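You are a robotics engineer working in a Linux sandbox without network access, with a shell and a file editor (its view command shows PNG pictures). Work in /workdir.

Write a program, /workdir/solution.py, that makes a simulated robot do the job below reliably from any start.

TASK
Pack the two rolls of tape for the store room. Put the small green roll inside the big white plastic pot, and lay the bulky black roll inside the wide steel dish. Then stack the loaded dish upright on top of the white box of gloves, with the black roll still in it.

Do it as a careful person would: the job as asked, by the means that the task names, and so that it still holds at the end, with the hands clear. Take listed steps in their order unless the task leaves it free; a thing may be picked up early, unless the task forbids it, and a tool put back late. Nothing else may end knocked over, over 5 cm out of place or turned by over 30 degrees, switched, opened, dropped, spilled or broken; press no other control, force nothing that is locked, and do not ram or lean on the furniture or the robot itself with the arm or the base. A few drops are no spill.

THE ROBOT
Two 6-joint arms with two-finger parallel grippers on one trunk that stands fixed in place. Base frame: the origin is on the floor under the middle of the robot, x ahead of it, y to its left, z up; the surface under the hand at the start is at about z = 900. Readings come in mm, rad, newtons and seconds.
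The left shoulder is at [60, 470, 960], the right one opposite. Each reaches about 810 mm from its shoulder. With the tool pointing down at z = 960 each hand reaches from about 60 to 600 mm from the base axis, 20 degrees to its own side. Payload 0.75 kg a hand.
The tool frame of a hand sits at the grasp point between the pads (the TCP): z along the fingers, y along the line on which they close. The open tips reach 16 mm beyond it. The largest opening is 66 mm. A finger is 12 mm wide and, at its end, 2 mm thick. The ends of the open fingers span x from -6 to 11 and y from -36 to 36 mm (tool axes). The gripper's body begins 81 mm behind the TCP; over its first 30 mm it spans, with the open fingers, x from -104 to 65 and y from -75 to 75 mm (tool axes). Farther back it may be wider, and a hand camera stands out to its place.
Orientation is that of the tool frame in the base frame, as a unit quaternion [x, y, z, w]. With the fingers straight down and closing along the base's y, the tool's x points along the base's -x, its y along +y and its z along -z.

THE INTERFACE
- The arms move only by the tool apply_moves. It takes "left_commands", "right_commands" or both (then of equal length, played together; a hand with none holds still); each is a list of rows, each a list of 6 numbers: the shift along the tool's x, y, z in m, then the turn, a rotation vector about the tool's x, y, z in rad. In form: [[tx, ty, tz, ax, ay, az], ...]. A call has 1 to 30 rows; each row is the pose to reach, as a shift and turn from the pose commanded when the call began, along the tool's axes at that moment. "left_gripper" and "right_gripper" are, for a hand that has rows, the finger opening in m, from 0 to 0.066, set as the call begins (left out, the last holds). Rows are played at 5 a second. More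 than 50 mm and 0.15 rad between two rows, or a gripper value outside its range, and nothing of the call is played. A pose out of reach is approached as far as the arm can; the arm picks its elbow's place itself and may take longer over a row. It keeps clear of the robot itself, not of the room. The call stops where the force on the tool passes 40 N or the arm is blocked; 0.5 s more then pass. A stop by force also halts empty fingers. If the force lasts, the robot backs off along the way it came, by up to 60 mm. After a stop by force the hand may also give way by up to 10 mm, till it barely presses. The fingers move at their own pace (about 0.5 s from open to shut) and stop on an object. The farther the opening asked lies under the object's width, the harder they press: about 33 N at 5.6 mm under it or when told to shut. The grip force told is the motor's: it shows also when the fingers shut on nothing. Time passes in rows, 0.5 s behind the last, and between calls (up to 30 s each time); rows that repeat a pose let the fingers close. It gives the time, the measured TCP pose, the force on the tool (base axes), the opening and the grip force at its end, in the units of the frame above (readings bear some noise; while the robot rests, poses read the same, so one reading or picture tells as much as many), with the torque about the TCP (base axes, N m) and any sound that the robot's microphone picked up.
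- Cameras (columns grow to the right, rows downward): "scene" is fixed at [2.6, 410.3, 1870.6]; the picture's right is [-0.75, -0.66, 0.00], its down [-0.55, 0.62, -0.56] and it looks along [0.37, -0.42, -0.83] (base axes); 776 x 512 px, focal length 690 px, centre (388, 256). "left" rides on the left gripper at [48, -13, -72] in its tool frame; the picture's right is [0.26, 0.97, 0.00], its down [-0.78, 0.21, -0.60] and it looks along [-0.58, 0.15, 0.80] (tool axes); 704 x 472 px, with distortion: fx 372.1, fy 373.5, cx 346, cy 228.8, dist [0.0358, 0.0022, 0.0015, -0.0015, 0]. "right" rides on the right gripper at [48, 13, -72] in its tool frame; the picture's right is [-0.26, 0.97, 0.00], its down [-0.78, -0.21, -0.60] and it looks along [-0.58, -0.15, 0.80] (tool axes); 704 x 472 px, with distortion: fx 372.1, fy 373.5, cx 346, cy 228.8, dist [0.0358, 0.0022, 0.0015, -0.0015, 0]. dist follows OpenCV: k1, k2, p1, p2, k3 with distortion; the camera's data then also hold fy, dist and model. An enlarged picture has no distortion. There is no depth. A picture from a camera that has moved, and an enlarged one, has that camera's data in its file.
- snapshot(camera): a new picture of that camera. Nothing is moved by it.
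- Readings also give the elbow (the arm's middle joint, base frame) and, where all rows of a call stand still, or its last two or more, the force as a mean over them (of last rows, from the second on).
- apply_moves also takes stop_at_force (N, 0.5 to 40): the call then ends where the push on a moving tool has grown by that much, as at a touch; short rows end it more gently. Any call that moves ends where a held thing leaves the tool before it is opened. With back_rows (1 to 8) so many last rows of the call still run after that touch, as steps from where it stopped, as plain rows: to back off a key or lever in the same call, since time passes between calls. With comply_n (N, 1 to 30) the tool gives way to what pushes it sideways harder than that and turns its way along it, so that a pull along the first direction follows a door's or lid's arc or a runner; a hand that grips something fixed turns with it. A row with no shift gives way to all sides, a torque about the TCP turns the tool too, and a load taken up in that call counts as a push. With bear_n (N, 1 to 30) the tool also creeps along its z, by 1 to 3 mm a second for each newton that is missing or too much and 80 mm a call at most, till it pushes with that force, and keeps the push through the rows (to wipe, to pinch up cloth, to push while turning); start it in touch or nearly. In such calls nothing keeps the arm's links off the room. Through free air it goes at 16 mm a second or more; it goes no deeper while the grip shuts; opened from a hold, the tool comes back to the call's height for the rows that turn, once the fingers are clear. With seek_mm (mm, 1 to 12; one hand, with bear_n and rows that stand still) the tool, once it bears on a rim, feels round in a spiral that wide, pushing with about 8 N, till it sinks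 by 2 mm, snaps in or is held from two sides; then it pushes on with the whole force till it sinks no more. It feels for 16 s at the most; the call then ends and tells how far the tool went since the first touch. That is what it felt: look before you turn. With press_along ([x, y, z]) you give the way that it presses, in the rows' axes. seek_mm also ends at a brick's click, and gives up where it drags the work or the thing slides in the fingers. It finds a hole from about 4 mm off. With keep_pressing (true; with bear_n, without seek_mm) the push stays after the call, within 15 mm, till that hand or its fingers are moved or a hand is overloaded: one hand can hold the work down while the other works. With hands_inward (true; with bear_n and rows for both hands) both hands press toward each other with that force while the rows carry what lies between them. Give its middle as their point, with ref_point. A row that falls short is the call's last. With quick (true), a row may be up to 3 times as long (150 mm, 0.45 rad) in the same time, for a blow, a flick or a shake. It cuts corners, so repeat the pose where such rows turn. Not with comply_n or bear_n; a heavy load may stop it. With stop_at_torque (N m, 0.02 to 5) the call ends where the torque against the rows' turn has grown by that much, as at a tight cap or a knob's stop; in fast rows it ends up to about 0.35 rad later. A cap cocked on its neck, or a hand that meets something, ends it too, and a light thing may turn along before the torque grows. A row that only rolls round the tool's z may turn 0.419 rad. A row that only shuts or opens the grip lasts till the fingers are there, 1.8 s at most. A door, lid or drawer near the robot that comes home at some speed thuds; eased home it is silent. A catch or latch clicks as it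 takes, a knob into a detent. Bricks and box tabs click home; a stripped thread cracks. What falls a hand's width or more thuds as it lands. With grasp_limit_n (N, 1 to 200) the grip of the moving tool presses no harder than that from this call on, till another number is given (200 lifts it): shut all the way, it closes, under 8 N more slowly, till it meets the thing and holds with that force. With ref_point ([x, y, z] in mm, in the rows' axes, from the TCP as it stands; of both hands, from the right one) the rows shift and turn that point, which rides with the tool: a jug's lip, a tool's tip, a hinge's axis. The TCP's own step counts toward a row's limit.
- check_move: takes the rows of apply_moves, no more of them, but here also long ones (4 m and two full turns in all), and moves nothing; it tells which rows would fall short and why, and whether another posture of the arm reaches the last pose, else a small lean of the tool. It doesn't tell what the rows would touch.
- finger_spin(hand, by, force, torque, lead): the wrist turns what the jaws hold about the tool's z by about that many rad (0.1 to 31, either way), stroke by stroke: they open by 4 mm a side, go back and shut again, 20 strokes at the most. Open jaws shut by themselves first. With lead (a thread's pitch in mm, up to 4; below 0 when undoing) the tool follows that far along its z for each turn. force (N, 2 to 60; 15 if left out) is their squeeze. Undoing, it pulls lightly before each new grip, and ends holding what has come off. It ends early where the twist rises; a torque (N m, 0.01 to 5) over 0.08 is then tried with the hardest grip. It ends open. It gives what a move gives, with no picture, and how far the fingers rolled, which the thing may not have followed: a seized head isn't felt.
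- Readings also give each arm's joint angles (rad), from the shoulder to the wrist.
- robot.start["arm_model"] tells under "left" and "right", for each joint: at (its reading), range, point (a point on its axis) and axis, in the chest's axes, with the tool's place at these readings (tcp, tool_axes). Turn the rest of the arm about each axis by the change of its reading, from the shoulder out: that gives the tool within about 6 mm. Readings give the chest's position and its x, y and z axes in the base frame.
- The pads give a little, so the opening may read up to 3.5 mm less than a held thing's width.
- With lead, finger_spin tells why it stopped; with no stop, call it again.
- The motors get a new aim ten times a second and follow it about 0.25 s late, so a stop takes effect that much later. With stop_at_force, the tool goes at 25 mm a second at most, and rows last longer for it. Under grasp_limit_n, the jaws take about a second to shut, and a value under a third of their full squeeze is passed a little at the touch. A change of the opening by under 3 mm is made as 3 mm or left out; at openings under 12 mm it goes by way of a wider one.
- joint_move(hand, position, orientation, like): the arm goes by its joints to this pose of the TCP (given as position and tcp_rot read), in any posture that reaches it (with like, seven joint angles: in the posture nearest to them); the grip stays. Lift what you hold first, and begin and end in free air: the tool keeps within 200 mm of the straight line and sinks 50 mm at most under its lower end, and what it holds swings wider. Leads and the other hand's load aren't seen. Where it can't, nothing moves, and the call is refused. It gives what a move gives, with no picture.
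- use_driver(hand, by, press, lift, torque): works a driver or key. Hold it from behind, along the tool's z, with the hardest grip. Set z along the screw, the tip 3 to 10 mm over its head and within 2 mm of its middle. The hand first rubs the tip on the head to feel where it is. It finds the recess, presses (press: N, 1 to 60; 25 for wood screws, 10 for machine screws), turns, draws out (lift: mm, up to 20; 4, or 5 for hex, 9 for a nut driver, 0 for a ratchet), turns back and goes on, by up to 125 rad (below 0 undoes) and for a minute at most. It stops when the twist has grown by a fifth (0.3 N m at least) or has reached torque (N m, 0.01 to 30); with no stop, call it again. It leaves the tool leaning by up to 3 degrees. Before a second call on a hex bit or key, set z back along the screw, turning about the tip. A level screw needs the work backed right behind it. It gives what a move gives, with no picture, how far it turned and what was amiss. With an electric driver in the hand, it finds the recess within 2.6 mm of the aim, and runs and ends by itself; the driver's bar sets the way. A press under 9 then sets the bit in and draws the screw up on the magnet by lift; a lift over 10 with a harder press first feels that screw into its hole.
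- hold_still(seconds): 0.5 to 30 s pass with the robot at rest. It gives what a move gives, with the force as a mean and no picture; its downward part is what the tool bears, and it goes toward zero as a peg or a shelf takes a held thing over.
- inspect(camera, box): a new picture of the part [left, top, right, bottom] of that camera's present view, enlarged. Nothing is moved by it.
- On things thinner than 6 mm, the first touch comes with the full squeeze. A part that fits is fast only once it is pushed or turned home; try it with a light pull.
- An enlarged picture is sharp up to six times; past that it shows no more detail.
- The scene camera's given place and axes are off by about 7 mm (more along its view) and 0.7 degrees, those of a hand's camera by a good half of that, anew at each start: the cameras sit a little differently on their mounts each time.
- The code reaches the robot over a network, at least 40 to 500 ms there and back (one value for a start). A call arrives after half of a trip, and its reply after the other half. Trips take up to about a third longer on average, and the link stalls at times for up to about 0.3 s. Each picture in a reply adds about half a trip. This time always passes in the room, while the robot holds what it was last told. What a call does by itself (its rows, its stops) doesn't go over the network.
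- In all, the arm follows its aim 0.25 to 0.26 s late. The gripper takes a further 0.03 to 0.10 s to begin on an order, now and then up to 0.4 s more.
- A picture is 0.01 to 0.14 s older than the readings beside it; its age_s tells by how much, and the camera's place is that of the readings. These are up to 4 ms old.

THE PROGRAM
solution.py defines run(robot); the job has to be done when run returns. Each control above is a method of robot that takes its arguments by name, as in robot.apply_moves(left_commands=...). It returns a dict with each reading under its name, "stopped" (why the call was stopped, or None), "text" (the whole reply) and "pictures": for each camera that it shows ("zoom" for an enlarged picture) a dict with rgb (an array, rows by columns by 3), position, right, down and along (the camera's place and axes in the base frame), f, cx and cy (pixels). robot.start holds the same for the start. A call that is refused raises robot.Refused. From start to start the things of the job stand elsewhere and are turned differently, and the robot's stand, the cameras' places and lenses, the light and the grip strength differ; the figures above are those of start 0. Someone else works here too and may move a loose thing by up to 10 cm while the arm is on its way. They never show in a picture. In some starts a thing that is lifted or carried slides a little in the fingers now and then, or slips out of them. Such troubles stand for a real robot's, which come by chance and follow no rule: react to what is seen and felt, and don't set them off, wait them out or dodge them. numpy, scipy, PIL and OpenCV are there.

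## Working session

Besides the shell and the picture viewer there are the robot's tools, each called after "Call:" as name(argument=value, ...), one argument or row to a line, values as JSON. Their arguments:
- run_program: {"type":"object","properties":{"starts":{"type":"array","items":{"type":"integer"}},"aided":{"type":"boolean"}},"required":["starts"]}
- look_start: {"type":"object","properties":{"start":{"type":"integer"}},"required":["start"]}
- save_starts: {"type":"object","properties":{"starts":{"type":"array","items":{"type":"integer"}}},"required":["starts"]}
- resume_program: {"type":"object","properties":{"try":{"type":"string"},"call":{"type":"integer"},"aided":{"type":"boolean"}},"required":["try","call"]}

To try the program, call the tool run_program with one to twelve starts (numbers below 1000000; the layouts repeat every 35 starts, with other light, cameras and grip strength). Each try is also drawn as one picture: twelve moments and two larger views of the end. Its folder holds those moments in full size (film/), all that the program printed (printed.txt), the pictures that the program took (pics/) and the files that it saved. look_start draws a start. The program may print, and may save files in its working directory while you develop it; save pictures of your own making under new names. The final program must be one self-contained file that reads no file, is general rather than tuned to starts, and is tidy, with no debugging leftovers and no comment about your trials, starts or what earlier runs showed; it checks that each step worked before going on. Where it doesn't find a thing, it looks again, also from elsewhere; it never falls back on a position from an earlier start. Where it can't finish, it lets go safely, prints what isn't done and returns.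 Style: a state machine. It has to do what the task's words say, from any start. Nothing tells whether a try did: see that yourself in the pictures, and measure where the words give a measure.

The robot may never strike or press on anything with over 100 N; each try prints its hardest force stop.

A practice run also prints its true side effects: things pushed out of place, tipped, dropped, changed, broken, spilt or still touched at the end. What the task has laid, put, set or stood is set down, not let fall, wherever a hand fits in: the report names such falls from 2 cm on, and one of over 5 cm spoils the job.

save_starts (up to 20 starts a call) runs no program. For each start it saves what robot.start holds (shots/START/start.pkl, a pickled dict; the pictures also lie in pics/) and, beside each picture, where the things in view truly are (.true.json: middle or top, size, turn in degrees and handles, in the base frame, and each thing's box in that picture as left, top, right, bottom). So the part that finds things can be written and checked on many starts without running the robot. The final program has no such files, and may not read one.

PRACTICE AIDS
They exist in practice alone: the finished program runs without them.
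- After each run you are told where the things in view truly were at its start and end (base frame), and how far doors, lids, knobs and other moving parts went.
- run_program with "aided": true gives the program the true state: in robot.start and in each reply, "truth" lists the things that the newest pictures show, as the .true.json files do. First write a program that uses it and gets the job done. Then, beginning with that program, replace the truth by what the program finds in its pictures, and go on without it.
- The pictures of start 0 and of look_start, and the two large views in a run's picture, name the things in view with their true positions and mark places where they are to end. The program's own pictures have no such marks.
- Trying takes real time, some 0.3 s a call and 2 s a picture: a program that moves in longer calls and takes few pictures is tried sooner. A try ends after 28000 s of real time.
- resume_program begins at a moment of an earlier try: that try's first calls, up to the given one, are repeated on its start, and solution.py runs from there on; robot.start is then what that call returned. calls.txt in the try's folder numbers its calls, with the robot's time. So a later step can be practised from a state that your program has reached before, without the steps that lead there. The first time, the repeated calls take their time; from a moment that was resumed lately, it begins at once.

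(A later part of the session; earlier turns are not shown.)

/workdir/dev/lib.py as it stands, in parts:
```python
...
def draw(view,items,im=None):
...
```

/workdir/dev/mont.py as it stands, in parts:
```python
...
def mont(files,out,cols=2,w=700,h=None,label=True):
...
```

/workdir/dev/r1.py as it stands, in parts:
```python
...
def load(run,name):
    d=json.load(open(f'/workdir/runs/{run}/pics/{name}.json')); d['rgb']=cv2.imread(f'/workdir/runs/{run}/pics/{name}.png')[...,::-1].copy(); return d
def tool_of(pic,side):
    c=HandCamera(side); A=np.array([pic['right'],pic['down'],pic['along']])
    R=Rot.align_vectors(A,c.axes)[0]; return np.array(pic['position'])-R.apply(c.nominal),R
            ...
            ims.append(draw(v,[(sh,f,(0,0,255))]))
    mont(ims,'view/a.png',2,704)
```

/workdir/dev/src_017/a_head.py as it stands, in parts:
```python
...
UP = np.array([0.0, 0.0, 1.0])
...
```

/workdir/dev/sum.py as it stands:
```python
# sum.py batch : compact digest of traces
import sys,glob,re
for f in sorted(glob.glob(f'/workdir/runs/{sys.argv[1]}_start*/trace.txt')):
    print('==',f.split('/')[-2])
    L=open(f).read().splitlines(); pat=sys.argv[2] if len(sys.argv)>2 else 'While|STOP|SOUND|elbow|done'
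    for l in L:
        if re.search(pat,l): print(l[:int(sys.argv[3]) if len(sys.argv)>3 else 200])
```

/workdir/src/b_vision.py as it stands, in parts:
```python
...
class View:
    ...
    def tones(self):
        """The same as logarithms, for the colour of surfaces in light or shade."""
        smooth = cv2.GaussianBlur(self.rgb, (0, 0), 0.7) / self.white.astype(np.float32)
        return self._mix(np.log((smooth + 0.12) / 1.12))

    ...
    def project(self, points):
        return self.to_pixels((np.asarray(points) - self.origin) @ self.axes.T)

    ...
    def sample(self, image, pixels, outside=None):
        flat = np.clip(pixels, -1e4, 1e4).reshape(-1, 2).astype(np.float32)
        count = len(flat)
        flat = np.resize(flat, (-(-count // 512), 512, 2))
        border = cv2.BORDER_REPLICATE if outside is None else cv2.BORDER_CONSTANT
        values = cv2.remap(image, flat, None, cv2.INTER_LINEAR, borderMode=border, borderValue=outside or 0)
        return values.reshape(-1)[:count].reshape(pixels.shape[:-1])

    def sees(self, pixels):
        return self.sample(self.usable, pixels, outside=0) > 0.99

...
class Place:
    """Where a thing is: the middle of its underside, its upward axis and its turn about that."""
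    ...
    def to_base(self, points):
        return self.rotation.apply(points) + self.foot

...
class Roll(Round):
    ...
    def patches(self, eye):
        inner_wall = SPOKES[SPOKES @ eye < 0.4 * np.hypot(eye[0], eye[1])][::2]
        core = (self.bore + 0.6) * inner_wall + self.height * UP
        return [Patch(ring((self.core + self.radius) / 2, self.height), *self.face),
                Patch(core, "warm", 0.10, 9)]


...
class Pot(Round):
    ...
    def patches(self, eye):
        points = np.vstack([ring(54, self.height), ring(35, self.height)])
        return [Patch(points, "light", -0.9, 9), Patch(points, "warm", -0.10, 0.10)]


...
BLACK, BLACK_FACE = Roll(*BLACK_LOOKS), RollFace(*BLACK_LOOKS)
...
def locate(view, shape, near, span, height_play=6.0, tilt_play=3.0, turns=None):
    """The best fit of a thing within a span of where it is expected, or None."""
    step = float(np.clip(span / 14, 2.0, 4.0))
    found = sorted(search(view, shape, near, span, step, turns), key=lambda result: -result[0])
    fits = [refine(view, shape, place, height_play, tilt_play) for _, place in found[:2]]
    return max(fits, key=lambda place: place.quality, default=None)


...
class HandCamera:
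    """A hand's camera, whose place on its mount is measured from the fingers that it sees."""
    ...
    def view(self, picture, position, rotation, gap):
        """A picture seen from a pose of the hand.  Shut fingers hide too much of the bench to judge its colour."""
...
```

Call:
run_program(
  starts=[46,48,49,50,54,55,58,61,62,65,66],
  aided=true,
)

```text
start 46: the program ran to its end; ended at 284 s after 172 calls; force stops 0; side effects: none; picture: runs/019_start46/film.png
truly, at the start (base frame, mm): insulating tape middle [432.0, 294.0, 909.0], turned -88.0 degrees; waste water pot middle [289.0, 177.0, 965.0], turned -149.0 degrees; duct tape middle [352.0, -286.0, 924.0], turned 92.0 degrees; parts dish top [303.0, -61.0, 914.0], turned -155.0 degrees; steel parts dish middle [303.0, -61.0, 921.0], turned -155.0 degrees; box of nitrile gloves middle [529.0, 56.0, 933.0], turned 92.0 degrees; absolute filter middle [545.0, -410.0, 950.0], turned -86.0 degrees; coarse filter middle [565.0, -505.0, 950.0], turned -99.0 degrees; beaker middle [550.0, 350.0, 947.0], turned -90.0 degrees; weighing dish middle [530.0, 565.0, 912.0], turned -90.0 degrees; salt pot middle [570.0, 460.0, 930.0], turned -90.0 degrees; clogged filter middle [570.0, -320.0, 950.0], turned -77.0 degrees; memory card middle [530.0, -230.0, 902.0], turned -78.0 degrees; spare jar middle [430.0, 800.0, 939.0], turned -90.0 degrees; stirring spoon middle [590.0, 710.0, 907.0], turned -83.0 degrees
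truly, at the end (base frame, mm): insulating tape middle [285.0, 162.0, 913.0], turned -121.0 degrees; waste water pot middle [289.0, 177.0, 965.0], turned -149.0 degrees; duct tape middle [544.0, 60.0, 1004.0], turned 137.0 degrees; parts dish top [543.0, 58.0, 980.0], turned -150.0 degrees; steel parts dish middle [543.0, 58.0, 987.0], turned -150.0 degrees; box of nitrile gloves middle [529.0, 56.0, 933.0], turned 92.0 degrees; absolute filter middle [545.0, -410.0, 950.0], turned -86.0 degrees; coarse filter middle [565.0, -505.0, 950.0], turned -99.0 degrees; weighing dish middle [530.0, 565.0, 912.0], turned -90.0 degrees; beaker middle [550.0, 350.0, 947.0], turned -90.0 degrees; salt pot middle [570.0, 460.0, 930.0], turned -90.0 degrees; clogged filter middle [570.0, -320.0, 950.0], turned -77.0 degrees; memory card middle [530.0, -230.0, 902.0], turned -78.0 degrees
truly, parts that move: lab balance tare button slides from 0 (shut) to 2 (open) mm: -0 at the start, -0 to -0 on the way, -0 at the end; generator switch turns from -12 (shut) to 12 (open) degrees: -12 at the start, -12 to -12 on the way, -12 at the end; fan speed dial turns from -120 (shut) to 120 (open) degrees: -120 at the start, -120 to -120 on the way, -120 at the end; fan switch turns from -12 (shut) to 12 (open) degrees: -12 at the start, -12 to -12 on the way, -12 at the end
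While laying the black roll inside the dish: the black roll is no longer under the hand.
All done.

start 48: the program ran to its end; ended at 294 s after 161 calls; force stops 0; side effects: none; picture: runs/019_start48/film.png
truly, at the start (base frame, mm): insulating tape middle [528.0, 178.0, 909.0], turned 162.0 degrees; waste water pot middle [346.0, 124.0, 965.0], turned 60.0 degrees; duct tape middle [293.0, -243.0, 924.0], turned 88.0 degrees; parts dish top [361.0, -70.0, 914.0], turned -111.0 degrees; steel parts dish middle [361.0, -70.0, 921.0], turned -111.0 degrees; box of nitrile gloves middle [540.0, -30.0, 933.0], turned -90.0 degrees; absolute filter middle [545.0, -460.0, 950.0], turned -86.0 degrees; weighing dish middle [530.0, 515.0, 912.0], turned -90.0 degrees; coarse filter middle [565.0, -555.0, 950.0], turned -99.0 degrees; clogged filter middle [570.0, -370.0, 950.0], turned -77.0 degrees; salt pot middle [570.0, 410.0, 930.0], turned -90.0 degrees; beaker middle [550.0, 300.0, 947.0], turned -90.0 degrees; spare jar middle [430.0, 750.0, 939.0], turned -90.0 degrees; memory card middle [530.0, -280.0, 902.0], turned -78.0 degrees; stirring spoon middle [590.0, 660.0, 907.0], turned -83.0 degrees
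truly, at the end (base frame, mm): insulating tape middle [359.0, 126.0, 913.0], turned 132.0 degrees; waste water pot middle [346.0, 124.0, 965.0], turned 60.0 degrees; duct tape middle [533.0, -34.0, 1004.0], turned 85.0 degrees; parts dish top [529.0, -33.0, 980.0], turned -126.0 degrees; steel parts dish middle [529.0, -33.0, 987.0], turned -126.0 degrees; box of nitrile gloves middle [538.0, -31.0, 933.0], turned -90.0 degrees; spare jar middle [430.0, 750.0, 939.0], turned -90.0 degrees; absolute filter middle [545.0, -460.0, 950.0], turned -86.0 degrees; coarse filter middle [565.0, -555.0, 950.0], turned -99.0 degrees; clogged filter middle [570.0, -370.0, 950.0], turned -77.0 degrees; memory card middle [530.0, -280.0, 902.0], turned -78.0 degrees; weighing dish middle [530.0, 515.0, 912.0], turned -90.0 degrees; stirring spoon middle [590.0, 660.0, 907.0], turned -83.0 degrees
truly, parts that move: generator switch turns from -12 (shut) to 12 (open) degrees: -12 at the start, -12 to -12 on the way, -12 at the end; generator head turns from 0 (shut) to 100 (open) degrees: -0 at the start, -0 to -0 on the way, -0 at the end; cleaner spray trigger turns from 0 (shut) to 20 (open) degrees: -0 at the start, -0 to -0 on the way, -0 at the end; lab balance tare button slides from 0 (shut) to 2 (open) mm: -0 at the start, -0 to -0 on the way, -0 at the end; top drawer slides from 0 (shut) to 475 (open) mm: 0 at the start, 0 to 0 on the way, 0 at the end; fan switch turns from -12 (shut) to 12 (open) degrees: -12 at the start, -12 to -12 on the way, -12 at the end; second drawer slides from 0 (shut) to 475 (open) mm: 0 at the start, 0 to 0 on the way, 0 at the end; fan speed dial turns from -120 (shut) to 120 (open) degrees: -120 at the start, -120 to -120 on the way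, -120 at the end
All done.

start 49: the program ran to its end; ended at 282 s after 182 calls; force stops 0; side effects: none; picture: runs/019_start49/film.png
truly, at the start (base frame, mm): insulating tape middle [470.0, 308.0, 909.0], turned 153.0 degrees; waste water pot middle [284.0, 230.0, 965.0], turned -157.0 degrees; duct tape middle [337.0, -267.0, 924.0], turned 110.0 degrees; parts dish top [326.0, -19.0, 914.0], turned 155.0 degrees; steel parts dish middle [326.0, -19.0, 921.0], turned 155.0 degrees; box of nitrile gloves middle [540.0, 70.0, 933.0], turned -90.0 degrees; coarse filter middle [565.0, -455.0, 950.0], turned -99.0 degrees; absolute filter middle [545.0, -360.0, 950.0], turned -86.0 degrees; clogged filter middle [570.0, -270.0, 950.0], turned -77.0 degrees; beaker middle [550.0, 400.0, 947.0], turned -90.0 degrees
truly, at the end (base frame, mm): insulating tape middle [291.0, 219.0, 913.0], turned 121.0 degrees; waste water pot middle [283.0, 230.0, 965.0], turned -157.0 degrees; duct tape middle [533.0, 72.0, 1004.0], turned 153.0 degrees; parts dish top [531.0, 75.0, 980.0], turned 173.0 degrees; steel parts dish middle [531.0, 75.0, 987.0], turned 173.0 degrees; box of nitrile gloves middle [540.0, 70.0, 933.0], turned -90.0 degrees; beaker middle [550.0, 400.0, 947.0], turned -90.0 degrees; salt pot middle [570.0, 510.0, 930.0], turned -90.0 degrees; weighing dish middle [530.0, 615.0, 912.0], turned -90.0 degrees; coarse filter middle [565.0, -455.0, 950.0], turned -99.0 degrees
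truly, parts that move: generator head turns from 0 (shut) to 100 (open) degrees: -0 at the start, -0 to -0 on the way, -0 at the end; generator switch turns from -12 (shut) to 12 (open) degrees: -12 at the start, -12 to -12 on the way, -12 at the end; top drawer slides from 0 (shut) to 475 (open) mm: 0 at the start, 0 to 0 on the way, 0 at the end; fan speed dial turns from -120 (shut) to 120 (open) degrees: -120 at the start, -120 to -120 on the way, -120 at the end; second drawer slides from 0 (shut) to 475 (open) mm: 0 at the start, 0 to 0 on the way, 0 at the end; fan switch turns from -12 (shut) to 12 (open) degrees: -12 at the start, -12 to -12 on the way, -12 at the end
All done.

start 50: the program ran to its end; ended at 228 s after 171 calls; force stops 0; side effects: none; picture: runs/019_start50/film.png
truly, at the start (base frame, mm): insulating tape middle [437.0, 273.0, 909.0], turned -59.0 degrees; waste water pot middle [314.0, 119.0, 965.0], turned 76.0 degrees; duct tape middle [346.0, -345.0, 924.0], turned 160.0 degrees; parts dish top [313.0, -84.0, 914.0], turned 73.0 degrees; steel parts dish middle [313.0, -84.0, 921.0], turned 73.0 degrees; box of nitrile gloves middle [540.0, 20.0, 933.0], turned -90.0 degrees; absolute filter middle [545.0, -410.0, 950.0], turned -86.0 degrees; coarse filter middle [565.0, -505.0, 950.0], turned -99.0 degrees; weighing dish middle [530.0, 565.0, 912.0], turned -90.0 degrees; beaker middle [550.0, 350.0, 947.0], turned -90.0 degrees; salt pot middle [570.0, 460.0, 930.0], turned -90.0 degrees; clogged filter middle [570.0, -320.0, 950.0], turned -77.0 degrees; memory card middle [530.0, -230.0, 902.0], turned -78.0 degrees; spare jar middle [430.0, 800.0, 939.0], turned -90.0 degrees; stirring spoon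 middle [590.0, 710.0, 907.0], turned -83.0 degrees
truly, at the end (base frame, mm): insulating tape middle [327.0, 124.0, 913.0], turned -89.0 degrees; waste water pot middle [314.0, 119.0, 965.0], turned 76.0 degrees; duct tape middle [533.0, 9.0, 1004.0], turned -162.0 degrees; parts dish top [531.0, 7.0, 980.0], turned 84.0 degrees; steel parts dish middle [531.0, 7.0, 987.0], turned 84.0 degrees; box of nitrile gloves middle [537.0, 20.0, 933.0], turned -90.0 degrees; weighing dish middle [530.0, 565.0, 912.0], turned -90.0 degrees; beaker middle [550.0, 350.0, 947.0], turned -90.0 degrees; salt pot middle [570.0, 460.0, 930.0], turned -90.0 degrees; spare jar middle [430.0, 800.0, 939.0], turned -90.0 degrees
truly, parts that move: cleaner spray trigger turns from 0 (shut) to 20 (open) degrees: -0 at the start, -0 to -0 on the way, -0 at the end; lab balance tare button slides from 0 (shut) to 2 (open) mm: -0 at the start, -0 to -0 on the way, -0 at the end; generator switch turns from -12 (shut) to 12 (open) degrees: -12 at the start, -12 to -12 on the way, -12 at the end; generator head turns from 0 (shut) to 100 (open) degrees: -0 at the start, -0 to -0 on the way, -0 at the end; top drawer slides from 0 (shut) to 475 (open) mm: 0 at the start, 0 to 0 on the way, 0 at the end; fan speed dial turns from -120 (shut) to 120 (open) degrees: -120 at the start, -120 to -120 on the way, -120 at the end; second drawer slides from 0 (shut) to 475 (open) mm: 0 at the start, 0 to 0 on the way, 0 at the end; fan switch turns from -12 (shut) to 12 (open) degrees: -12 at the start, -12 to -12 on the way, -12 at the end
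All done.

start 54: the program ran to its end; ended at 296 s after 186 calls; force stops 0; side effects: none; picture: runs/019_start54/film.png
truly, at the start (base frame, mm): insulating tape middle [411.0, 249.0, 909.0], turned 148.0 degrees; waste water pot middle [355.0, 111.0, 965.0], turned 95.0 degrees; duct tape middle [319.0, -296.0, 924.0], turned -78.0 degrees; parts dish top [337.0, -90.0, 914.0], turned -84.0 degrees; steel parts dish middle [337.0, -90.0, 921.0], turned -84.0 degrees; box of nitrile gloves middle [540.0, -30.0, 933.0], turned -90.0 degrees; absolute filter middle [545.0, -460.0, 950.0], turned -86.0 degrees; weighing dish middle [530.0, 515.0, 912.0], turned -90.0 degrees; coarse filter middle [565.0, -555.0, 950.0], turned -99.0 degrees; clogged filter middle [570.0, -370.0, 950.0], turned -77.0 degrees; salt pot middle [570.0, 410.0, 930.0], turned -90.0 degrees; beaker middle [550.0, 300.0, 947.0], turned -90.0 degrees; spare jar middle [430.0, 750.0, 939.0], turned -90.0 degrees; memory card middle [530.0, -280.0, 902.0], turned -78.0 degrees; stirring spoon middle [590.0, 660.0, 907.0], turned -83.0 degrees
truly, at the end (base frame, mm): insulating tape middle [368.0, 108.0, 913.0], turned 149.0 degrees; waste water pot middle [354.0, 112.0, 965.0], turned 96.0 degrees; duct tape middle [533.0, -32.0, 1004.0], turned -80.0 degrees; parts dish top [532.0, -34.0, 980.0], turned -99.0 degrees; steel parts dish middle [532.0, -34.0, 987.0], turned -99.0 degrees; box of nitrile gloves middle [538.0, -32.0, 933.0], turned -90.0 degrees; weighing dish middle [530.0, 515.0, 912.0], turned -90.0 degrees; salt pot middle [570.0, 410.0, 930.0], turned -90.0 degrees; beaker middle [550.0, 300.0, 947.0], turned -90.0 degrees; spare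 jar middle [430.0, 750.0, 939.0], turned -90.0 degrees; coarse filter middle [565.0, -555.0, 950.0], turned -99.0 degrees; absolute filter middle [545.0, -460.0, 950.0], turned -86.0 degrees; stirring spoon middle [590.0, 660.0, 907.0], turned -83.0 degrees
truly, parts that move: generator switch turns from -12 (shut) to 12 (open) degrees: -12 at the start, -12 to -12 on the way, -12 at the end; generator head turns from 0 (shut) to 100 (open) degrees: -0 at the start, -0 to -0 on the way, -0 at the end; top drawer slides from 0 (shut) to 475 (open) mm: 0 at the start, 0 to 0 on the way, 0 at the end; second drawer slides from 0 (shut) to 475 (open) mm: 0 at the start, 0 to 0 on the way, 0 at the end; fan switch turns from -12 (shut) to 12 (open) degrees: -12 at the start, -12 to -12 on the way, -12 at the end
While stacking the loaded dish on the box of gloves: the right arm was stopped: stopped in row 8 (right hand): the held thing left the tool; the commanded pose is now the measured one.
All done.

start 55: the program ran to its end; ended at 393 s after 239 calls; force stops 0; side effects: none; picture: runs/019_start55/film.png
truly, at the start (base frame, mm): insulating tape middle [539.0, 259.0, 909.0], turned 163.0 degrees; waste water pot middle [278.0, 146.0, 965.0], turned -10.0 degrees; duct tape middle [374.0, -293.0, 924.0], turned -77.0 degrees; parts dish top [302.0, -57.0, 914.0], turned 174.0 degrees; steel parts dish middle [302.0, -57.0, 921.0], turned 174.0 degrees; box of nitrile gloves middle [515.0, 50.0, 933.0], turned 93.0 degrees; absolute filter middle [545.0, -410.0, 950.0], turned -86.0 degrees; coarse filter middle [565.0, -505.0, 950.0], turned -99.0 degrees; weighing dish middle [530.0, 565.0, 912.0], turned -90.0 degrees; beaker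 middle [550.0, 350.0, 947.0], turned -90.0 degrees; salt pot middle [570.0, 460.0, 930.0], turned -90.0 degrees; clogged filter middle [570.0, -320.0, 950.0], turned -77.0 degrees; spare jar middle [430.0, 800.0, 939.0], turned -90.0 degrees; memory card middle [530.0, -230.0, 902.0], turned -78.0 degrees; stirring spoon middle [590.0, 710.0, 907.0], turned -83.0 degrees
truly, at the end (base frame, mm): insulating tape middle [283.0, 138.0, 913.0], turned 154.0 degrees; waste water pot middle [277.0, 150.0, 965.0], turned -9.0 degrees; duct tape middle [510.0, 51.0, 1004.0], turned -49.0 degrees; parts dish top [509.0, 53.0, 980.0], turned 169.0 degrees; steel parts dish middle [509.0, 53.0, 987.0], turned 169.0 degrees; box of nitrile gloves middle [508.0, 52.0, 933.0], turned 93.0 degrees; weighing dish middle [530.0, 565.0, 912.0], turned -90.0 degrees; beaker middle [550.0, 350.0, 947.0], turned -90.0 degrees; salt pot middle [570.0, 460.0, 930.0], turned -90.0 degrees; coarse filter middle [565.0, -505.0, 950.0], turned -99.0 degrees; absolute filter middle [545.0, -410.0, 950.0], turned -86.0 degrees; stirring spoon middle [590.0, 710.0, 907.0], turned -83.0 degrees
truly, parts that move: generator switch turns from -12 (shut) to 12 (open) degrees: -12 at the start, -12 to -12 on the way, -12 at the end; generator head turns from 0 (shut) to 100 (open) degrees: -0 at the start, -0 to -0 on the way, -0 at the end; lab balance tare button slides from 0 (shut) to 2 (open) mm: -0 at the start, -0 to -0 on the way, -0 at the end; top drawer slides from 0 (shut) to 475 (open) mm: 0 at the start, 0 to 0 on the way, 0 at the end; fan switch turns from -12 (shut) to 12 (open) degrees: -12 at the start, -12 to -12 on the way, -12 at the end; fan speed dial turns from -120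 (shut) to 120 (open) degrees: -120 at the start, -120 to -120 on the way, -120 at the end; second drawer slides from 0 (shut) to 475 (open) mm: 0 at the start, 0 to 0 on the way, 0 at the end
While stacking the loaded dish on the box of gloves: the black roll has moved under the hand.
While stacking the loaded dish on the box of gloves: the black roll has moved under the hand.
While stacking the loaded dish on the box of gloves: the black roll has moved under the hand.
All done.

start 58: the program ran to its end; ended at 282 s after 188 calls; force stops 0; side effects: none; picture: runs/019_start58/film.png
truly, at the start (base frame, mm): insulating tape middle [549.0, 147.0, 909.0], turned 35.0 degrees; waste water pot middle [353.0, 157.0, 965.0], turned -55.0 degrees; duct tape middle [332.0, -366.0, 924.0], turned 169.0 degrees; parts dish top [362.0, -165.0, 914.0], turned 42.0 degrees; steel parts dish middle [362.0, -165.0, 921.0], turned 42.0 degrees; box of nitrile gloves middle [540.0, -30.0, 933.0], turned -90.0 degrees; absolute filter middle [545.0, -460.0, 950.0], turned -86.0 degrees; weighing dish middle [530.0, 515.0, 912.0], turned -90.0 degrees; coarse filter middle [565.0, -555.0, 950.0], turned -99.0 degrees; clogged filter middle [570.0, -370.0, 950.0], turned -77.0 degrees; salt pot middle [570.0, 410.0, 930.0], turned -90.0 degrees; beaker middle [550.0, 300.0, 947.0], turned -90.0 degrees; spare jar middle [430.0, 750.0, 939.0], turned -90.0 degrees; memory card middle [530.0, -280.0, 902.0], turned -78.0 degrees; stirring spoon middle [590.0, 660.0, 907.0], turned -83.0 degrees
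truly, at the end (base frame, mm): insulating tape middle [365.0, 160.0, 913.0], turned 3.0 degrees; waste water pot middle [349.0, 155.0, 965.0], turned -57.0 degrees; duct tape middle [544.0, -40.0, 1004.0], turned -175.0 degrees; parts dish top [540.0, -39.0, 980.0], turned 31.0 degrees; steel parts dish middle [540.0, -39.0, 987.0], turned 31.0 degrees; box of nitrile gloves middle [540.0, -30.0, 933.0], turned -90.0 degrees; absolute filter middle [545.0, -460.0, 950.0], turned -86.0 degrees; coarse filter middle [565.0, -555.0, 950.0], turned -99.0 degrees; clogged filter middle [570.0, -370.0, 950.0], turned -77.0 degrees; memory card middle [530.0, -280.0, 902.0], turned -78.0 degrees
truly, parts that move: generator switch turns from -12 (shut) to 12 (open) degrees: -12 at the start, -12 to -12 on the way, -12 at the end; generator head turns from 0 (shut) to 100 (open) degrees: -0 at the start, -0 to -0 on the way, -0 at the end; top drawer slides from 0 (shut) to 475 (open) mm: 0 at the start, 0 to 0 on the way, 0 at the end; fan switch turns from -12 (shut) to 12 (open) degrees: -12 at the start, -12 to -12 on the way, -12 at the end; fan speed dial turns from -120 (shut) to 120 (open) degrees: -120 at the start, -120 to -120 on the way, -120 at the end; second drawer slides from 0 (shut) to 475 (open) mm: 0 at the start, 0 to 0 on the way, 0 at the end
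All done.

start 61: the program ran to its end; ended at 238 s after 157 calls; force stops 0; side effects: none; picture: runs/019_start61/film.png
truly, at the start (base frame, mm): insulating tape middle [399.0, 147.0, 909.0], turned 138.0 degrees; waste water pot middle [385.0, 20.0, 965.0], turned 4.0 degrees; duct tape middle [379.0, -448.0, 924.0], turned 53.0 degrees; parts dish top [313.0, -179.0, 914.0], turned 133.0 degrees; steel parts dish middle [313.0, -179.0, 921.0], turned 133.0 degrees; box of nitrile gloves middle [552.0, -18.0, 933.0], turned -75.0 degrees; spare jar middle [430.0, 650.0, 939.0], turned -90.0 degrees; weighing dish middle [530.0, 415.0, 912.0], turned -90.0 degrees; salt pot middle [570.0, 310.0, 930.0], turned -90.0 degrees; stirring spoon middle [590.0, 560.0, 907.0], turned -83.0 degrees; lab oven heat dial middle [559.0, 725.0, 972.0], turned to 0.0 degrees (shut 0.0, open 270.0); ink pad middle [350.0, 800.0, 908.0], turned -90.0 degrees; beaker middle [550.0, 200.0, 947.0], turned -90.0 degrees; memory card middle [530.0, -380.0, 902.0], turned -78.0 degrees
truly, at the end (base frame, mm): insulating tape middle [371.0, 9.0, 913.0], turned 118.0 degrees; waste water pot middle [387.0, 23.0, 965.0], turned 4.0 degrees; duct tape middle [551.0, -33.0, 1004.0], turned 95.0 degrees; parts dish top [550.0, -36.0, 980.0], turned 136.0 degrees; steel parts dish middle [550.0, -36.0, 987.0], turned 136.0 degrees; box of nitrile gloves middle [553.0, -17.0, 933.0], turned -75.0 degrees; spare jar middle [430.0, 650.0, 939.0], turned -90.0 degrees; weighing dish middle [530.0, 415.0, 912.0], turned -90.0 degrees; absolute filter middle [545.0, -560.0, 950.0], turned -86.0 degrees; coarse filter middle [565.0, -655.0, 950.0], turned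 -99.0 degrees; stirring spoon middle [590.0, 560.0, 907.0], turned -83.0 degrees; salt pot middle [570.0, 310.0, 930.0], turned -90.0 degrees; lab oven heat dial middle [559.0, 725.0, 972.0], turned to 0.0 degrees (shut 0.0, open 270.0); ink pad middle [350.0, 800.0, 908.0], turned -90.0 degrees; clogged filter middle [570.0, -470.0, 950.0], turned -77.0 degrees; beaker middle [550.0, 200.0, 947.0], turned -90.0 degrees
truly, parts that move: lab oven heat dial turns from 0 (shut) to 270 (open) degrees: 0 at the start, 0 to 0 on the way, 0 at the end; generator switch turns from -12 (shut) to 12 (open) degrees: -12 at the start, -12 to -12 on the way, -12 at the end; cleaner spray trigger turns from 0 (shut) to 20 (open) degrees: -0 at the start, -0 to -0 on the way, -0 at the end; lab balance tare button slides from 0 (shut) to 2 (open) mm: -0 at the start, -0 to -0 on the way, -0 at the end; generator head turns from 0 (shut) to 100 (open) degrees: -0 at the start, -0 to -0 on the way, -0 at the end; top drawer slides from 0 (shut) to 475 (open) mm: 0 at the start, 0 to 0 on the way, 0 at the end; fan switch turns from -12 (shut) to 12 (open) degrees: -12 at the start, -12 to -12 on the way, -12 at the end; fan speed dial turns from -120 (shut) to 120 (open) degrees: -120 at the start, -120 to -120 on the way, -120 at the end
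All done.

start 62: the program ran to its end; ended at 231 s after 161 calls; force stops 0; side effects: none; picture: runs/019_start62/film.png
truly, at the start (base frame, mm): insulating tape middle [434.0, 250.0, 909.0], turned 76.0 degrees; waste water pot middle [364.0, 64.0, 965.0], turned 32.0 degrees; duct tape middle [397.0, -344.0, 924.0], turned 38.0 degrees; parts dish top [298.0, -150.0, 914.0], turned 116.0 degrees; steel parts dish middle [298.0, -150.0, 921.0], turned 116.0 degrees; box of nitrile gloves middle [532.0, -57.0, 933.0], turned 89.0 degrees; absolute filter middle [545.0, -460.0, 950.0], turned -86.0 degrees; weighing dish middle [530.0, 515.0, 912.0], turned -90.0 degrees; coarse filter middle [565.0, -555.0, 950.0], turned -99.0 degrees; clogged filter middle [570.0, -370.0, 950.0], turned -77.0 degrees; salt pot middle [570.0, 410.0, 930.0], turned -90.0 degrees; beaker middle [550.0, 300.0, 947.0], turned -90.0 degrees; spare jar middle [430.0, 750.0, 939.0], turned -90.0 degrees; memory card middle [530.0, -280.0, 902.0], turned -78.0 degrees; stirring spoon middle [590.0, 660.0, 907.0], turned -83.0 degrees
truly, at the end (base frame, mm): insulating tape middle [379.0, 60.0, 913.0], turned 61.0 degrees; waste water pot middle [362.0, 65.0, 965.0], turned 33.0 degrees; duct tape middle [536.0, -51.0, 1004.0], turned 60.0 degrees; parts dish top [535.0, -53.0, 980.0], turned 114.0 degrees; steel parts dish middle [535.0, -53.0, 987.0], turned 114.0 degrees; box of nitrile gloves middle [532.0, -56.0, 933.0], turned 89.0 degrees; absolute filter middle [545.0, -460.0, 950.0], turned -86.0 degrees; coarse filter middle [565.0, -555.0, 950.0], turned -99.0 degrees; clogged filter middle [570.0, -370.0, 950.0], turned -77.0 degrees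; weighing dish middle [530.0, 515.0, 912.0], turned -90.0 degrees; memory card middle [530.0, -280.0, 902.0], turned -78.0 degrees
truly, parts that move: lab oven heat dial turns from 0 (shut) to 270 (open) degrees: 0 at the start, 0 to 0 on the way, 0 at the end; lab balance tare button slides from 0 (shut) to 2 (open) mm: -0 at the start, -0 to -0 on the way, -0 at the end; generator head turns from 0 (shut) to 100 (open) degrees: -0 at the start, -0 to -0 on the way, -0 at the end; generator switch turns from -12 (shut) to 12 (open) degrees: -12 at the start, -12 to -12 on the way, -12 at the end; fan speed dial turns from -120 (shut) to 120 (open) degrees: -120 at the start, -120 to -120 on the way, -120 at the end; fan switch turns from -12 (shut) to 12 (open) degrees: -12 at the start, -12 to -12 on the way, -12 at the end; top drawer slides from 0 (shut) to 475 (open) mm: 0 at the start, 0 to 0 on the way, 0 at the end; second drawer slides from 0 (shut) to 475 (open) mm: 0 at the start, 0 to 0 on the way, 0 at the end
All done.

start 65: the program ran to its end; ended at 263 s after 179 calls; force stops 0; side effects: none; picture: runs/019_start65/film.png
truly, at the start (base frame, mm): insulating tape middle [388.0, 360.0, 909.0], turned 19.0 degrees; waste water pot middle [348.0, 199.0, 965.0], turned -126.0 degrees; duct tape middle [384.0, -182.0, 924.0], turned 131.0 degrees; parts dish top [390.0, 20.0, 914.0], turned -90.0 degrees; steel parts dish middle [390.0, 20.0, 921.0], turned -90.0 degrees; box of nitrile gloves middle [540.0, 120.0, 933.0], turned -90.0 degrees; coarse filter middle [565.0, -405.0, 950.0], turned -99.0 degrees; absolute filter middle [545.0, -310.0, 950.0], turned -86.0 degrees; clogged filter middle [570.0, -220.0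, 950.0], turned -77.0 degrees
truly, at the end (base frame, mm): insulating tape middle [338.0, 192.0, 913.0], turned 0.0 degrees; waste water pot middle [348.0, 199.0, 965.0], turned -126.0 degrees; duct tape middle [541.0, 123.0, 1004.0], turned 110.0 degrees; parts dish top [540.0, 124.0, 980.0], turned -125.0 degrees; steel parts dish middle [540.0, 124.0, 987.0], turned -125.0 degrees; box of nitrile gloves middle [539.0, 121.0, 933.0], turned -90.0 degrees; beaker middle [550.0, 450.0, 947.0], turned -90.0 degrees; coarse filter middle [565.0, -405.0, 950.0], turned -99.0 degrees; salt pot middle [570.0, 560.0, 930.0], turned -90.0 degrees; absolute filter middle [545.0, -310.0, 950.0], turned -86.0 degrees; weighing dish middle [530.0, 665.0, 912.0], turned -90.0 degrees; clogged filter middle [570.0, -220.0, 950.0], turned -77.0 degrees; flask of salt water middle [690.0, 440.0, 972.0], turned -90.0 degrees
truly, parts that move: cleaner spray trigger turns from 0 (shut) to 20 (open) degrees: -0 at the start, -0 to -0 on the way, -0 at the end; generator switch turns from -12 (shut) to 12 (open) degrees: -12 at the start, -12 to -12 on the way, -12 at the end; generator head turns from 0 (shut) to 100 (open) degrees: -0 at the start, -0 to -0 on the way, -0 at the end; top drawer slides from 0 (shut) to 475 (open) mm: 0 at the start, 0 to 0 on the way, 0 at the end; fan speed dial turns from -120 (shut) to 120 (open) degrees: -120 at the start, -120 to -120 on the way, -120 at the end; fan switch turns from -12 (shut) to 12 (open) degrees: -12 at the start, -12 to -12 on the way, -12 at the end; second drawer slides from 0 (shut) to 475 (open) mm: 0 at the start, 0 to 0 on the way, 0 at the end
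All done.

start 66: the program ran to its end; ended at 268 s after 180 calls; force stops 0; side effects: none; picture: runs/019_start66/film.png
truly, at the start (base frame, mm): insulating tape middle [440.0, 314.0, 909.0], turned -29.0 degrees; waste water pot middle [276.0, 240.0, 965.0], turned -22.0 degrees; duct tape middle [369.0, -311.0, 924.0], turned 42.0 degrees; parts dish top [344.0, 28.0, 914.0], turned -104.0 degrees; steel parts dish middle [344.0, 28.0, 921.0], turned -104.0 degrees; box of nitrile gloves middle [568.0, 130.0, 933.0], turned -79.0 degrees; coarse filter middle [565.0, -455.0, 950.0], turned -99.0 degrees; beaker middle [550.0, 400.0, 947.0], turned -90.0 degrees; absolute filter middle [545.0, -360.0, 950.0], turned -86.0 degrees; salt pot middle [570.0, 510.0, 930.0], turned -90.0 degrees; weighing dish middle [530.0, 615.0, 912.0], turned -90.0 degrees; clogged filter middle [570.0, -270.0, 950.0], turned -77.0 degrees
truly, at the end (base frame, mm): insulating tape middle [281.0, 229.0, 913.0], turned -59.0 degrees; waste water pot middle [272.0, 241.0, 965.0], turned -24.0 degrees; duct tape middle [564.0, 128.0, 1004.0], turned 93.0 degrees; parts dish top [563.0, 129.0, 980.0], turned -92.0 degrees; steel parts dish middle [563.0, 129.0, 987.0], turned -92.0 degrees; box of nitrile gloves middle [568.0, 130.0, 933.0], turned -79.0 degrees; beaker middle [550.0, 400.0, 947.0], turned -90.0 degrees; salt pot middle [570.0, 510.0, 930.0], turned -90.0 degrees; weighing dish middle [530.0, 615.0, 912.0], turned -90.0 degrees; coarse filter middle [565.0, -455.0, 950.0], turned -99.0 degrees
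truly, parts that move: generator switch turns from -12 (shut) to 12 (open) degrees: -12 at the start, -12 to -12 on the way, -12 at the end; generator head turns from 0 (shut) to 100 (open) degrees: -0 at the start, -0 to -0 on the way, -0 at the end; top drawer slides from 0 (shut) to 475 (open) mm: 0 at the start, 0 to 0 on the way, 0 at the end; fan switch turns from -12 (shut) to 12 (open) degrees: -12 at the start, -12 to -12 on the way, -12 at the end; fan speed dial turns from -120 (shut) to 120 (open) degrees: -120 at the start, -120 to -120 on the way, -120 at the end; second drawer slides from 0 (shut) to 475 (open) mm: 0 at the start, 0 to 0 on the way, 0 at the end
All done.
```

```bash
cd /workdir; sed -n '/PICK dish/,$p' runs/019_start55/trace.txt | grep -E "hand black|last|feel|While|CARRY|hold" | cut -c1-210; echo; sed -n '/PICK dish/,/SURVEY/p' runs/019_start54/trace.txt | cut -c1-200 | head -20;  python dev/sum.py 019 'last' 90 | grep -v == | awk '{for(i=1;i<=NF;i++) if($i ~ /^q[0-9]/) printf "%s ",$i}'
```

```text
   [120] hand black roll [297.9 -55.4 917.2] tilt0.5 q1.00 s1.00 near [300.2 -53.5 911.5]  TRUE [299.0, -58.0] z914.0 t0
   [123] hand black roll [297.6 -53.7 913.9] tilt0.8 q0.93 s0.88 near [296.4 -54.6 917.1]  TRUE [299.0, -58.0] z914.0 t0
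   [128] last black roll [297.6 -54.9 915. ] tilt0.2 q0.05 s0.61 d [-0.1 -0.2  0.4]
While stacking the loaded dish on the box of gloves: the black roll has moved under the hand.
   [139] hand black roll [301.4 -53.8 916.7] tilt1.7 q0.99 s1.00 near [300.7 -52.3 911.5]  TRUE [299.0, -58.0] z914.0 t0
   [142] hand black roll [298.  -54.1 913.8] tilt0.8 q0.91 s0.91 near [295.7 -54.6 917.3]  TRUE [299.0, -58.0] z914.0 t0
   [147] last black roll [297.9 -54.8 914.6] tilt0.2 q0.07 s0.59 d [0.2 0.3 0.5]
While stacking the loaded dish on the box of gloves: the black roll has moved under the hand.
   [158] hand black roll [302.  -54.1 916.6] tilt1.9 q0.99 s1.00 near [300.6 -51.7 911.5]  TRUE [299.0, -58.0] z914.0 t0
   [161] hand black roll [295.3 -51.9 910.1] tilt1.9 q0.91 s0.87 near [295.7 -54.  917.1]  TRUE [299.0, -58.0] z914.0 t0
   [166] last black roll [294.9 -53.7 913.4] tilt0.2 q0.12 s0.65 d [-1.2  0.7  1.3]
While stacking the loaded dish on the box of gloves: the black roll has moved under the hand.
   [177] hand black roll [302.8 -53.9 916.4] tilt2.1 q1.00 s1.00 near [301.2 -52.1 911.5]  TRUE [299.0, -58.0] z914.0 t0
   [180] hand black roll [298.2 -54.1 913.8] tilt1.0 q0.88 s0.88 near [295.9 -54.8 917.2]  TRUE [299.0, -58.0] z914.0 t0
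   [186] last black roll [297.6 -54.8 914.7] tilt0.1 q0.48 s0.57 d [-0.3  0.5  0.5]
   feel False 961:7.6/6 952:0.0/5 941:-1.7/6 934:1.8/5 xy [-1.6  0.2]
   hold gap 3.9 [236.7 -17.6 943.7]  TRUE [299.0, -56.0] z906.0 t4  TRUE [515.0, 50.0] z900.0 t0
[194] t339 CARRY dish left Stance(azimuth=150, side=-1, pitch=-12)
   hold gap 4.1 [ 505.4  174.3 1096.9]  TRUE [569.0, 137.0] z1055.0 t4  TRUE [515.0, 50.0] z900.0 t0
   hold gap 4.1 [ 454.    88.9 1044.4]  TRUE [517.0, 52.0] z1006.0 t4  TRUE [515.0, 50.0] z900.0 t0
   feel True 1037:2.2/-13(1004,t2) 1030:0.8/-13(994,t2) 1024:-0.5/-13(985,t2) 1019:0.1/-12(980,t2) 1015:3.6/-3(979,t2) 1012:-2.5/2(970,t2) 1009:0.0/-7(969,t2) 1006:-0.2/3(967,t2) 1003:0.2/8(966,t0) 1000:2.8/6(9
   hold gap 3.6 [ 456.6   87.  1002.2]  TRUE [517.0, 49.0] z964.0 t1  TRUE [514.0, 49.0] z900.0 t0
   [238] hand black roll [509.7  50.3 985.5] tilt2.3 q0.86 s1.00 near [518.6  53.2 984.5]  TRUE [510.0, 51.0] z980.0 t0

[106] t168 PICK dish right 
   [108] hand black roll [334.6 -91.  911.2] tilt1.2 q1.00 s1.00 near [337.9 -89.  912.2]  TRUE [338.0, -88.0] z914.0 t0
   [108] confirm dish [333.7 -93.4 897.5] tilt1.2 q0.97 s0.63 aim [334.4 -91.1 897.2] 8  TRUE [337.0, -90.0] z900.0 t0
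   [111] hand black roll [339.1 -90.2 912.5] tilt0.3 q1.00 s0.67 near [338.  -89.1 912.1]  TRUE [338.0, -88.0] z914.0 t0
   [111] confirm dish [338.6 -92.3 898.7] tilt0.4 q0.93 s0.34 aim [338.3 -92.4 898.5] 4  TRUE [337.0, -90.0] z900.0 t0
   [117] last black roll [339.3 -90.4 912.3] tilt0.0 q1.00 s0.46 d [-0.2 -0.2 -0.6]
   feel False 957:8.0/6 949:0.9/7 937:0.0/7 931:-0.7/7 xy [-0.1  0.2]
   gap 2.5 grip 24 [ 280.1 -131.7  927.9]
   hold gap 4.2 [ 277.1 -135.3  950.6]  TRUE [334.0, -93.0] z896.0 t6  TRUE [540.0, -30.0] z900.0 t0
[124] t200 CARRY dish right Stance(azimuth=210, side=-1, pitch=24)
   glance [ 25.  -43.3  30. ]
   STOP stopped in row 8 (right hand): the held thing left the tool; the commanded pose is now the measured one
While stacking the loaded dish on the box of gloves: the right arm was stopped: stopped in row 8 (right hand): the held thing left the tool; the commanded pose is now the measured one.
[127] t204 RECOVER dish right 
   gap 15.0 grip 0 [ 280.5 -132.  1051.5]
[130] t211 SURVEY dish right 
[139] t224 PICK dish right 
   [141] hand black roll [ 305.  -107.5  911.3] tilt1.1 q1.00 s1.00 near [ 307.8 -106.6  914. ]  TRUE [308.0, -105.0] z914.0 t0
   [141] confirm dish [ 305.  -108.8  897.5] tilt1.1 q0.96 s0.68 aim [ 304.7 -107.7  897.3] 8  TRUE [308.0, -106.0] z900.0 t0
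   [144] hand black roll [ 308.5 -107.3  912.5] tilt0.8 q1.00 s0.69 near [ 308.2 -105.9  912. ]  TRUE [308.0, -105.0] z914.0 t0
q0.99 q1.00 q1.00 q1.00 q1.00 q1.00 q0.99 q1.00 q1.00 q0.96 q1.00 q0.34 q0.96 q1.00 q1.00 q1.00 q0.98 q0.99 q0.05 q0.07 q0.12 q0.48 q0.99 q0.94 q1.00 q0.96 q0.96 q1.00 q0.93 q0.99 q0.36 q1.00 q0.83 q0.95 q0.98 q0.99 q1.00 
```

View /workdir/runs/019_start54/film.png

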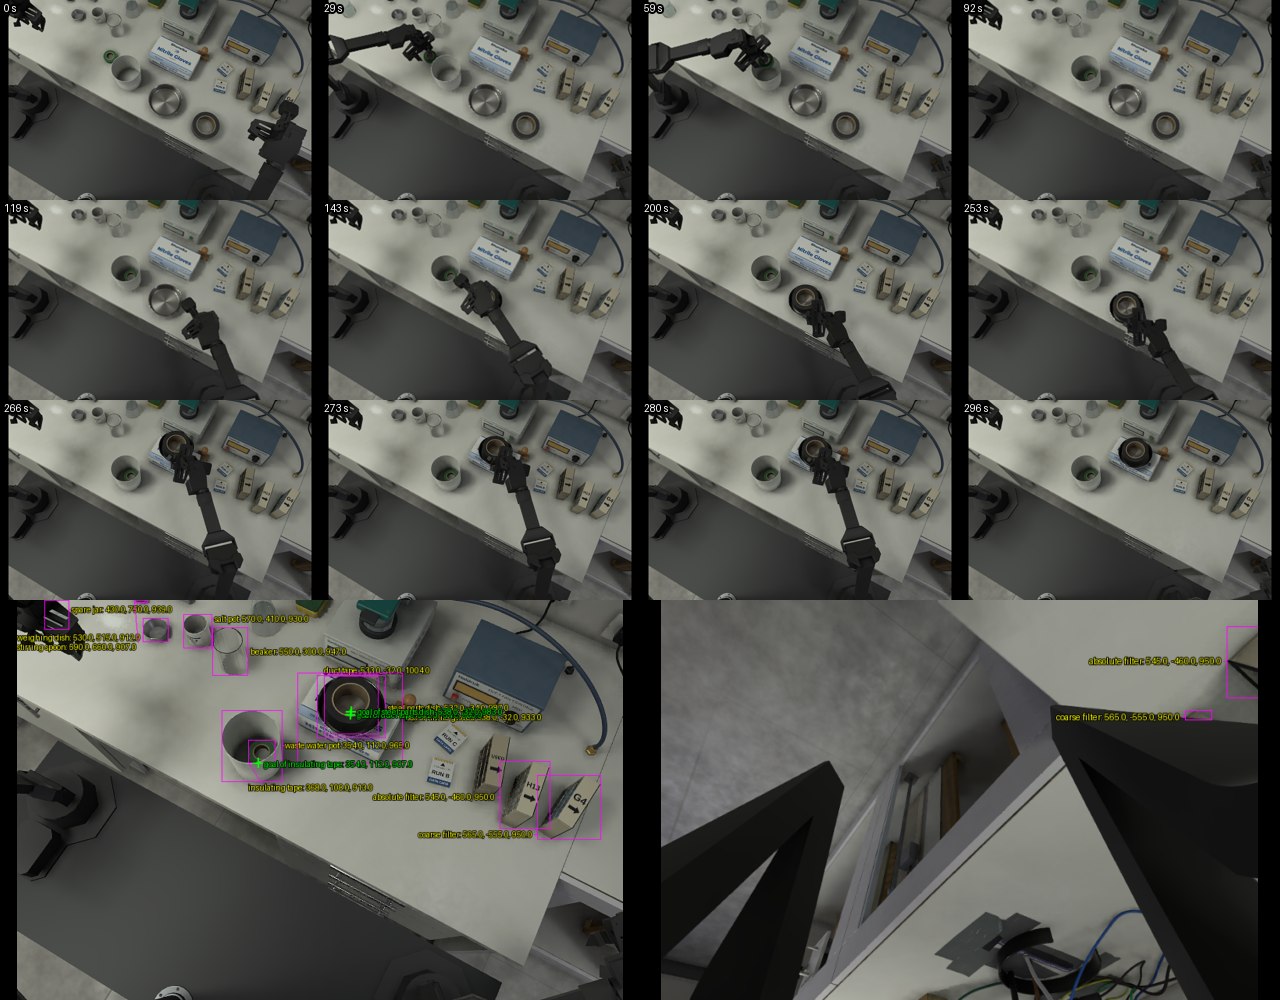

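```bash
cd /workdir; python - <<'E'
import sys,glob,json; sys.path.insert(0,'dev')
from r1 import *
run='019_start55'
L=[f.split('/')[-1][:-4] for f in sorted(glob.glob(f'runs/{run}/pics/*_left.png'))]
cam=HandCamera(1); ims=[]
for n in L:
    pic=load(run,n); p,R=tool_of(pic,1)
    if np.linalg.norm(p-[237,-17,970])<25:
        v=cam.view(pic,p,R,14.0); f=locate(v,BLACK_FACE,Place(np.array([297.6,-54.9,915]),UP),12,5,3)
        rot=f.rotation
        print(n,p,f.foot,f.quality,v.white,[(pa.channel,np.round(np.percentile(v.sample(v.tones[pa.channel],v.project(f.to_base(pa.points)))[v.sees(v.project(f.to_base(pa.points)))],[10,50,90]),2).tolist()) for pa in BLACK_FACE.patches(rot.inv().apply(v.origin-f.foot))])
        ims.append(draw(v,[(BLACK_FACE,f,(0,0,255))]))
    elif int(n[:3])<150: cam.view(pic,p,R,66.0) if int(n[:3])<20 or int(n[:3])>120 else 0
mont(ims[:2],'view/a.png',2,600)
E
```

```text
150_left [226.7 -15.4 972.4] [286.8 -43.6 919. ] 0.039809131084910875 [99. 92. 81.] [('light', [-0.49, -0.33, -0.25]), ('warm', [0.14, 0.15, 0.16])]
171_left [225.5 -13.9 971.3] [294.2 -50.5 915.9] 0.041469531241754724 [99. 92. 81.] [('light', [-0.49, -0.37, -0.27]), ('warm', [0.14, 0.15, 0.16])]
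192_left [223.9 -15.6 968.1] [289.6 -52.2 913.2] 0.13942203205874842 [99. 92. 81.] [('light', [-0.52, -0.41, -0.31]), ('warm', [0.16, 0.21, 0.23])]
214_left [225.4 -15.3 971.1] [290.8 -49.2 917.1] 0.14394719910078493 [99. 92. 81.] [('light', [-0.53, -0.39, -0.32]), ('warm', [0.14, 0.16, 0.16])]
224_left [236.5 -17.5 945.1] [306.6 -64.  914.8] 0.236037738810424 [99. 92. 81.] [('light', [-0.74, -0.36, 0.03]), ('warm', [0.29, 0.3, 0.3])]
```

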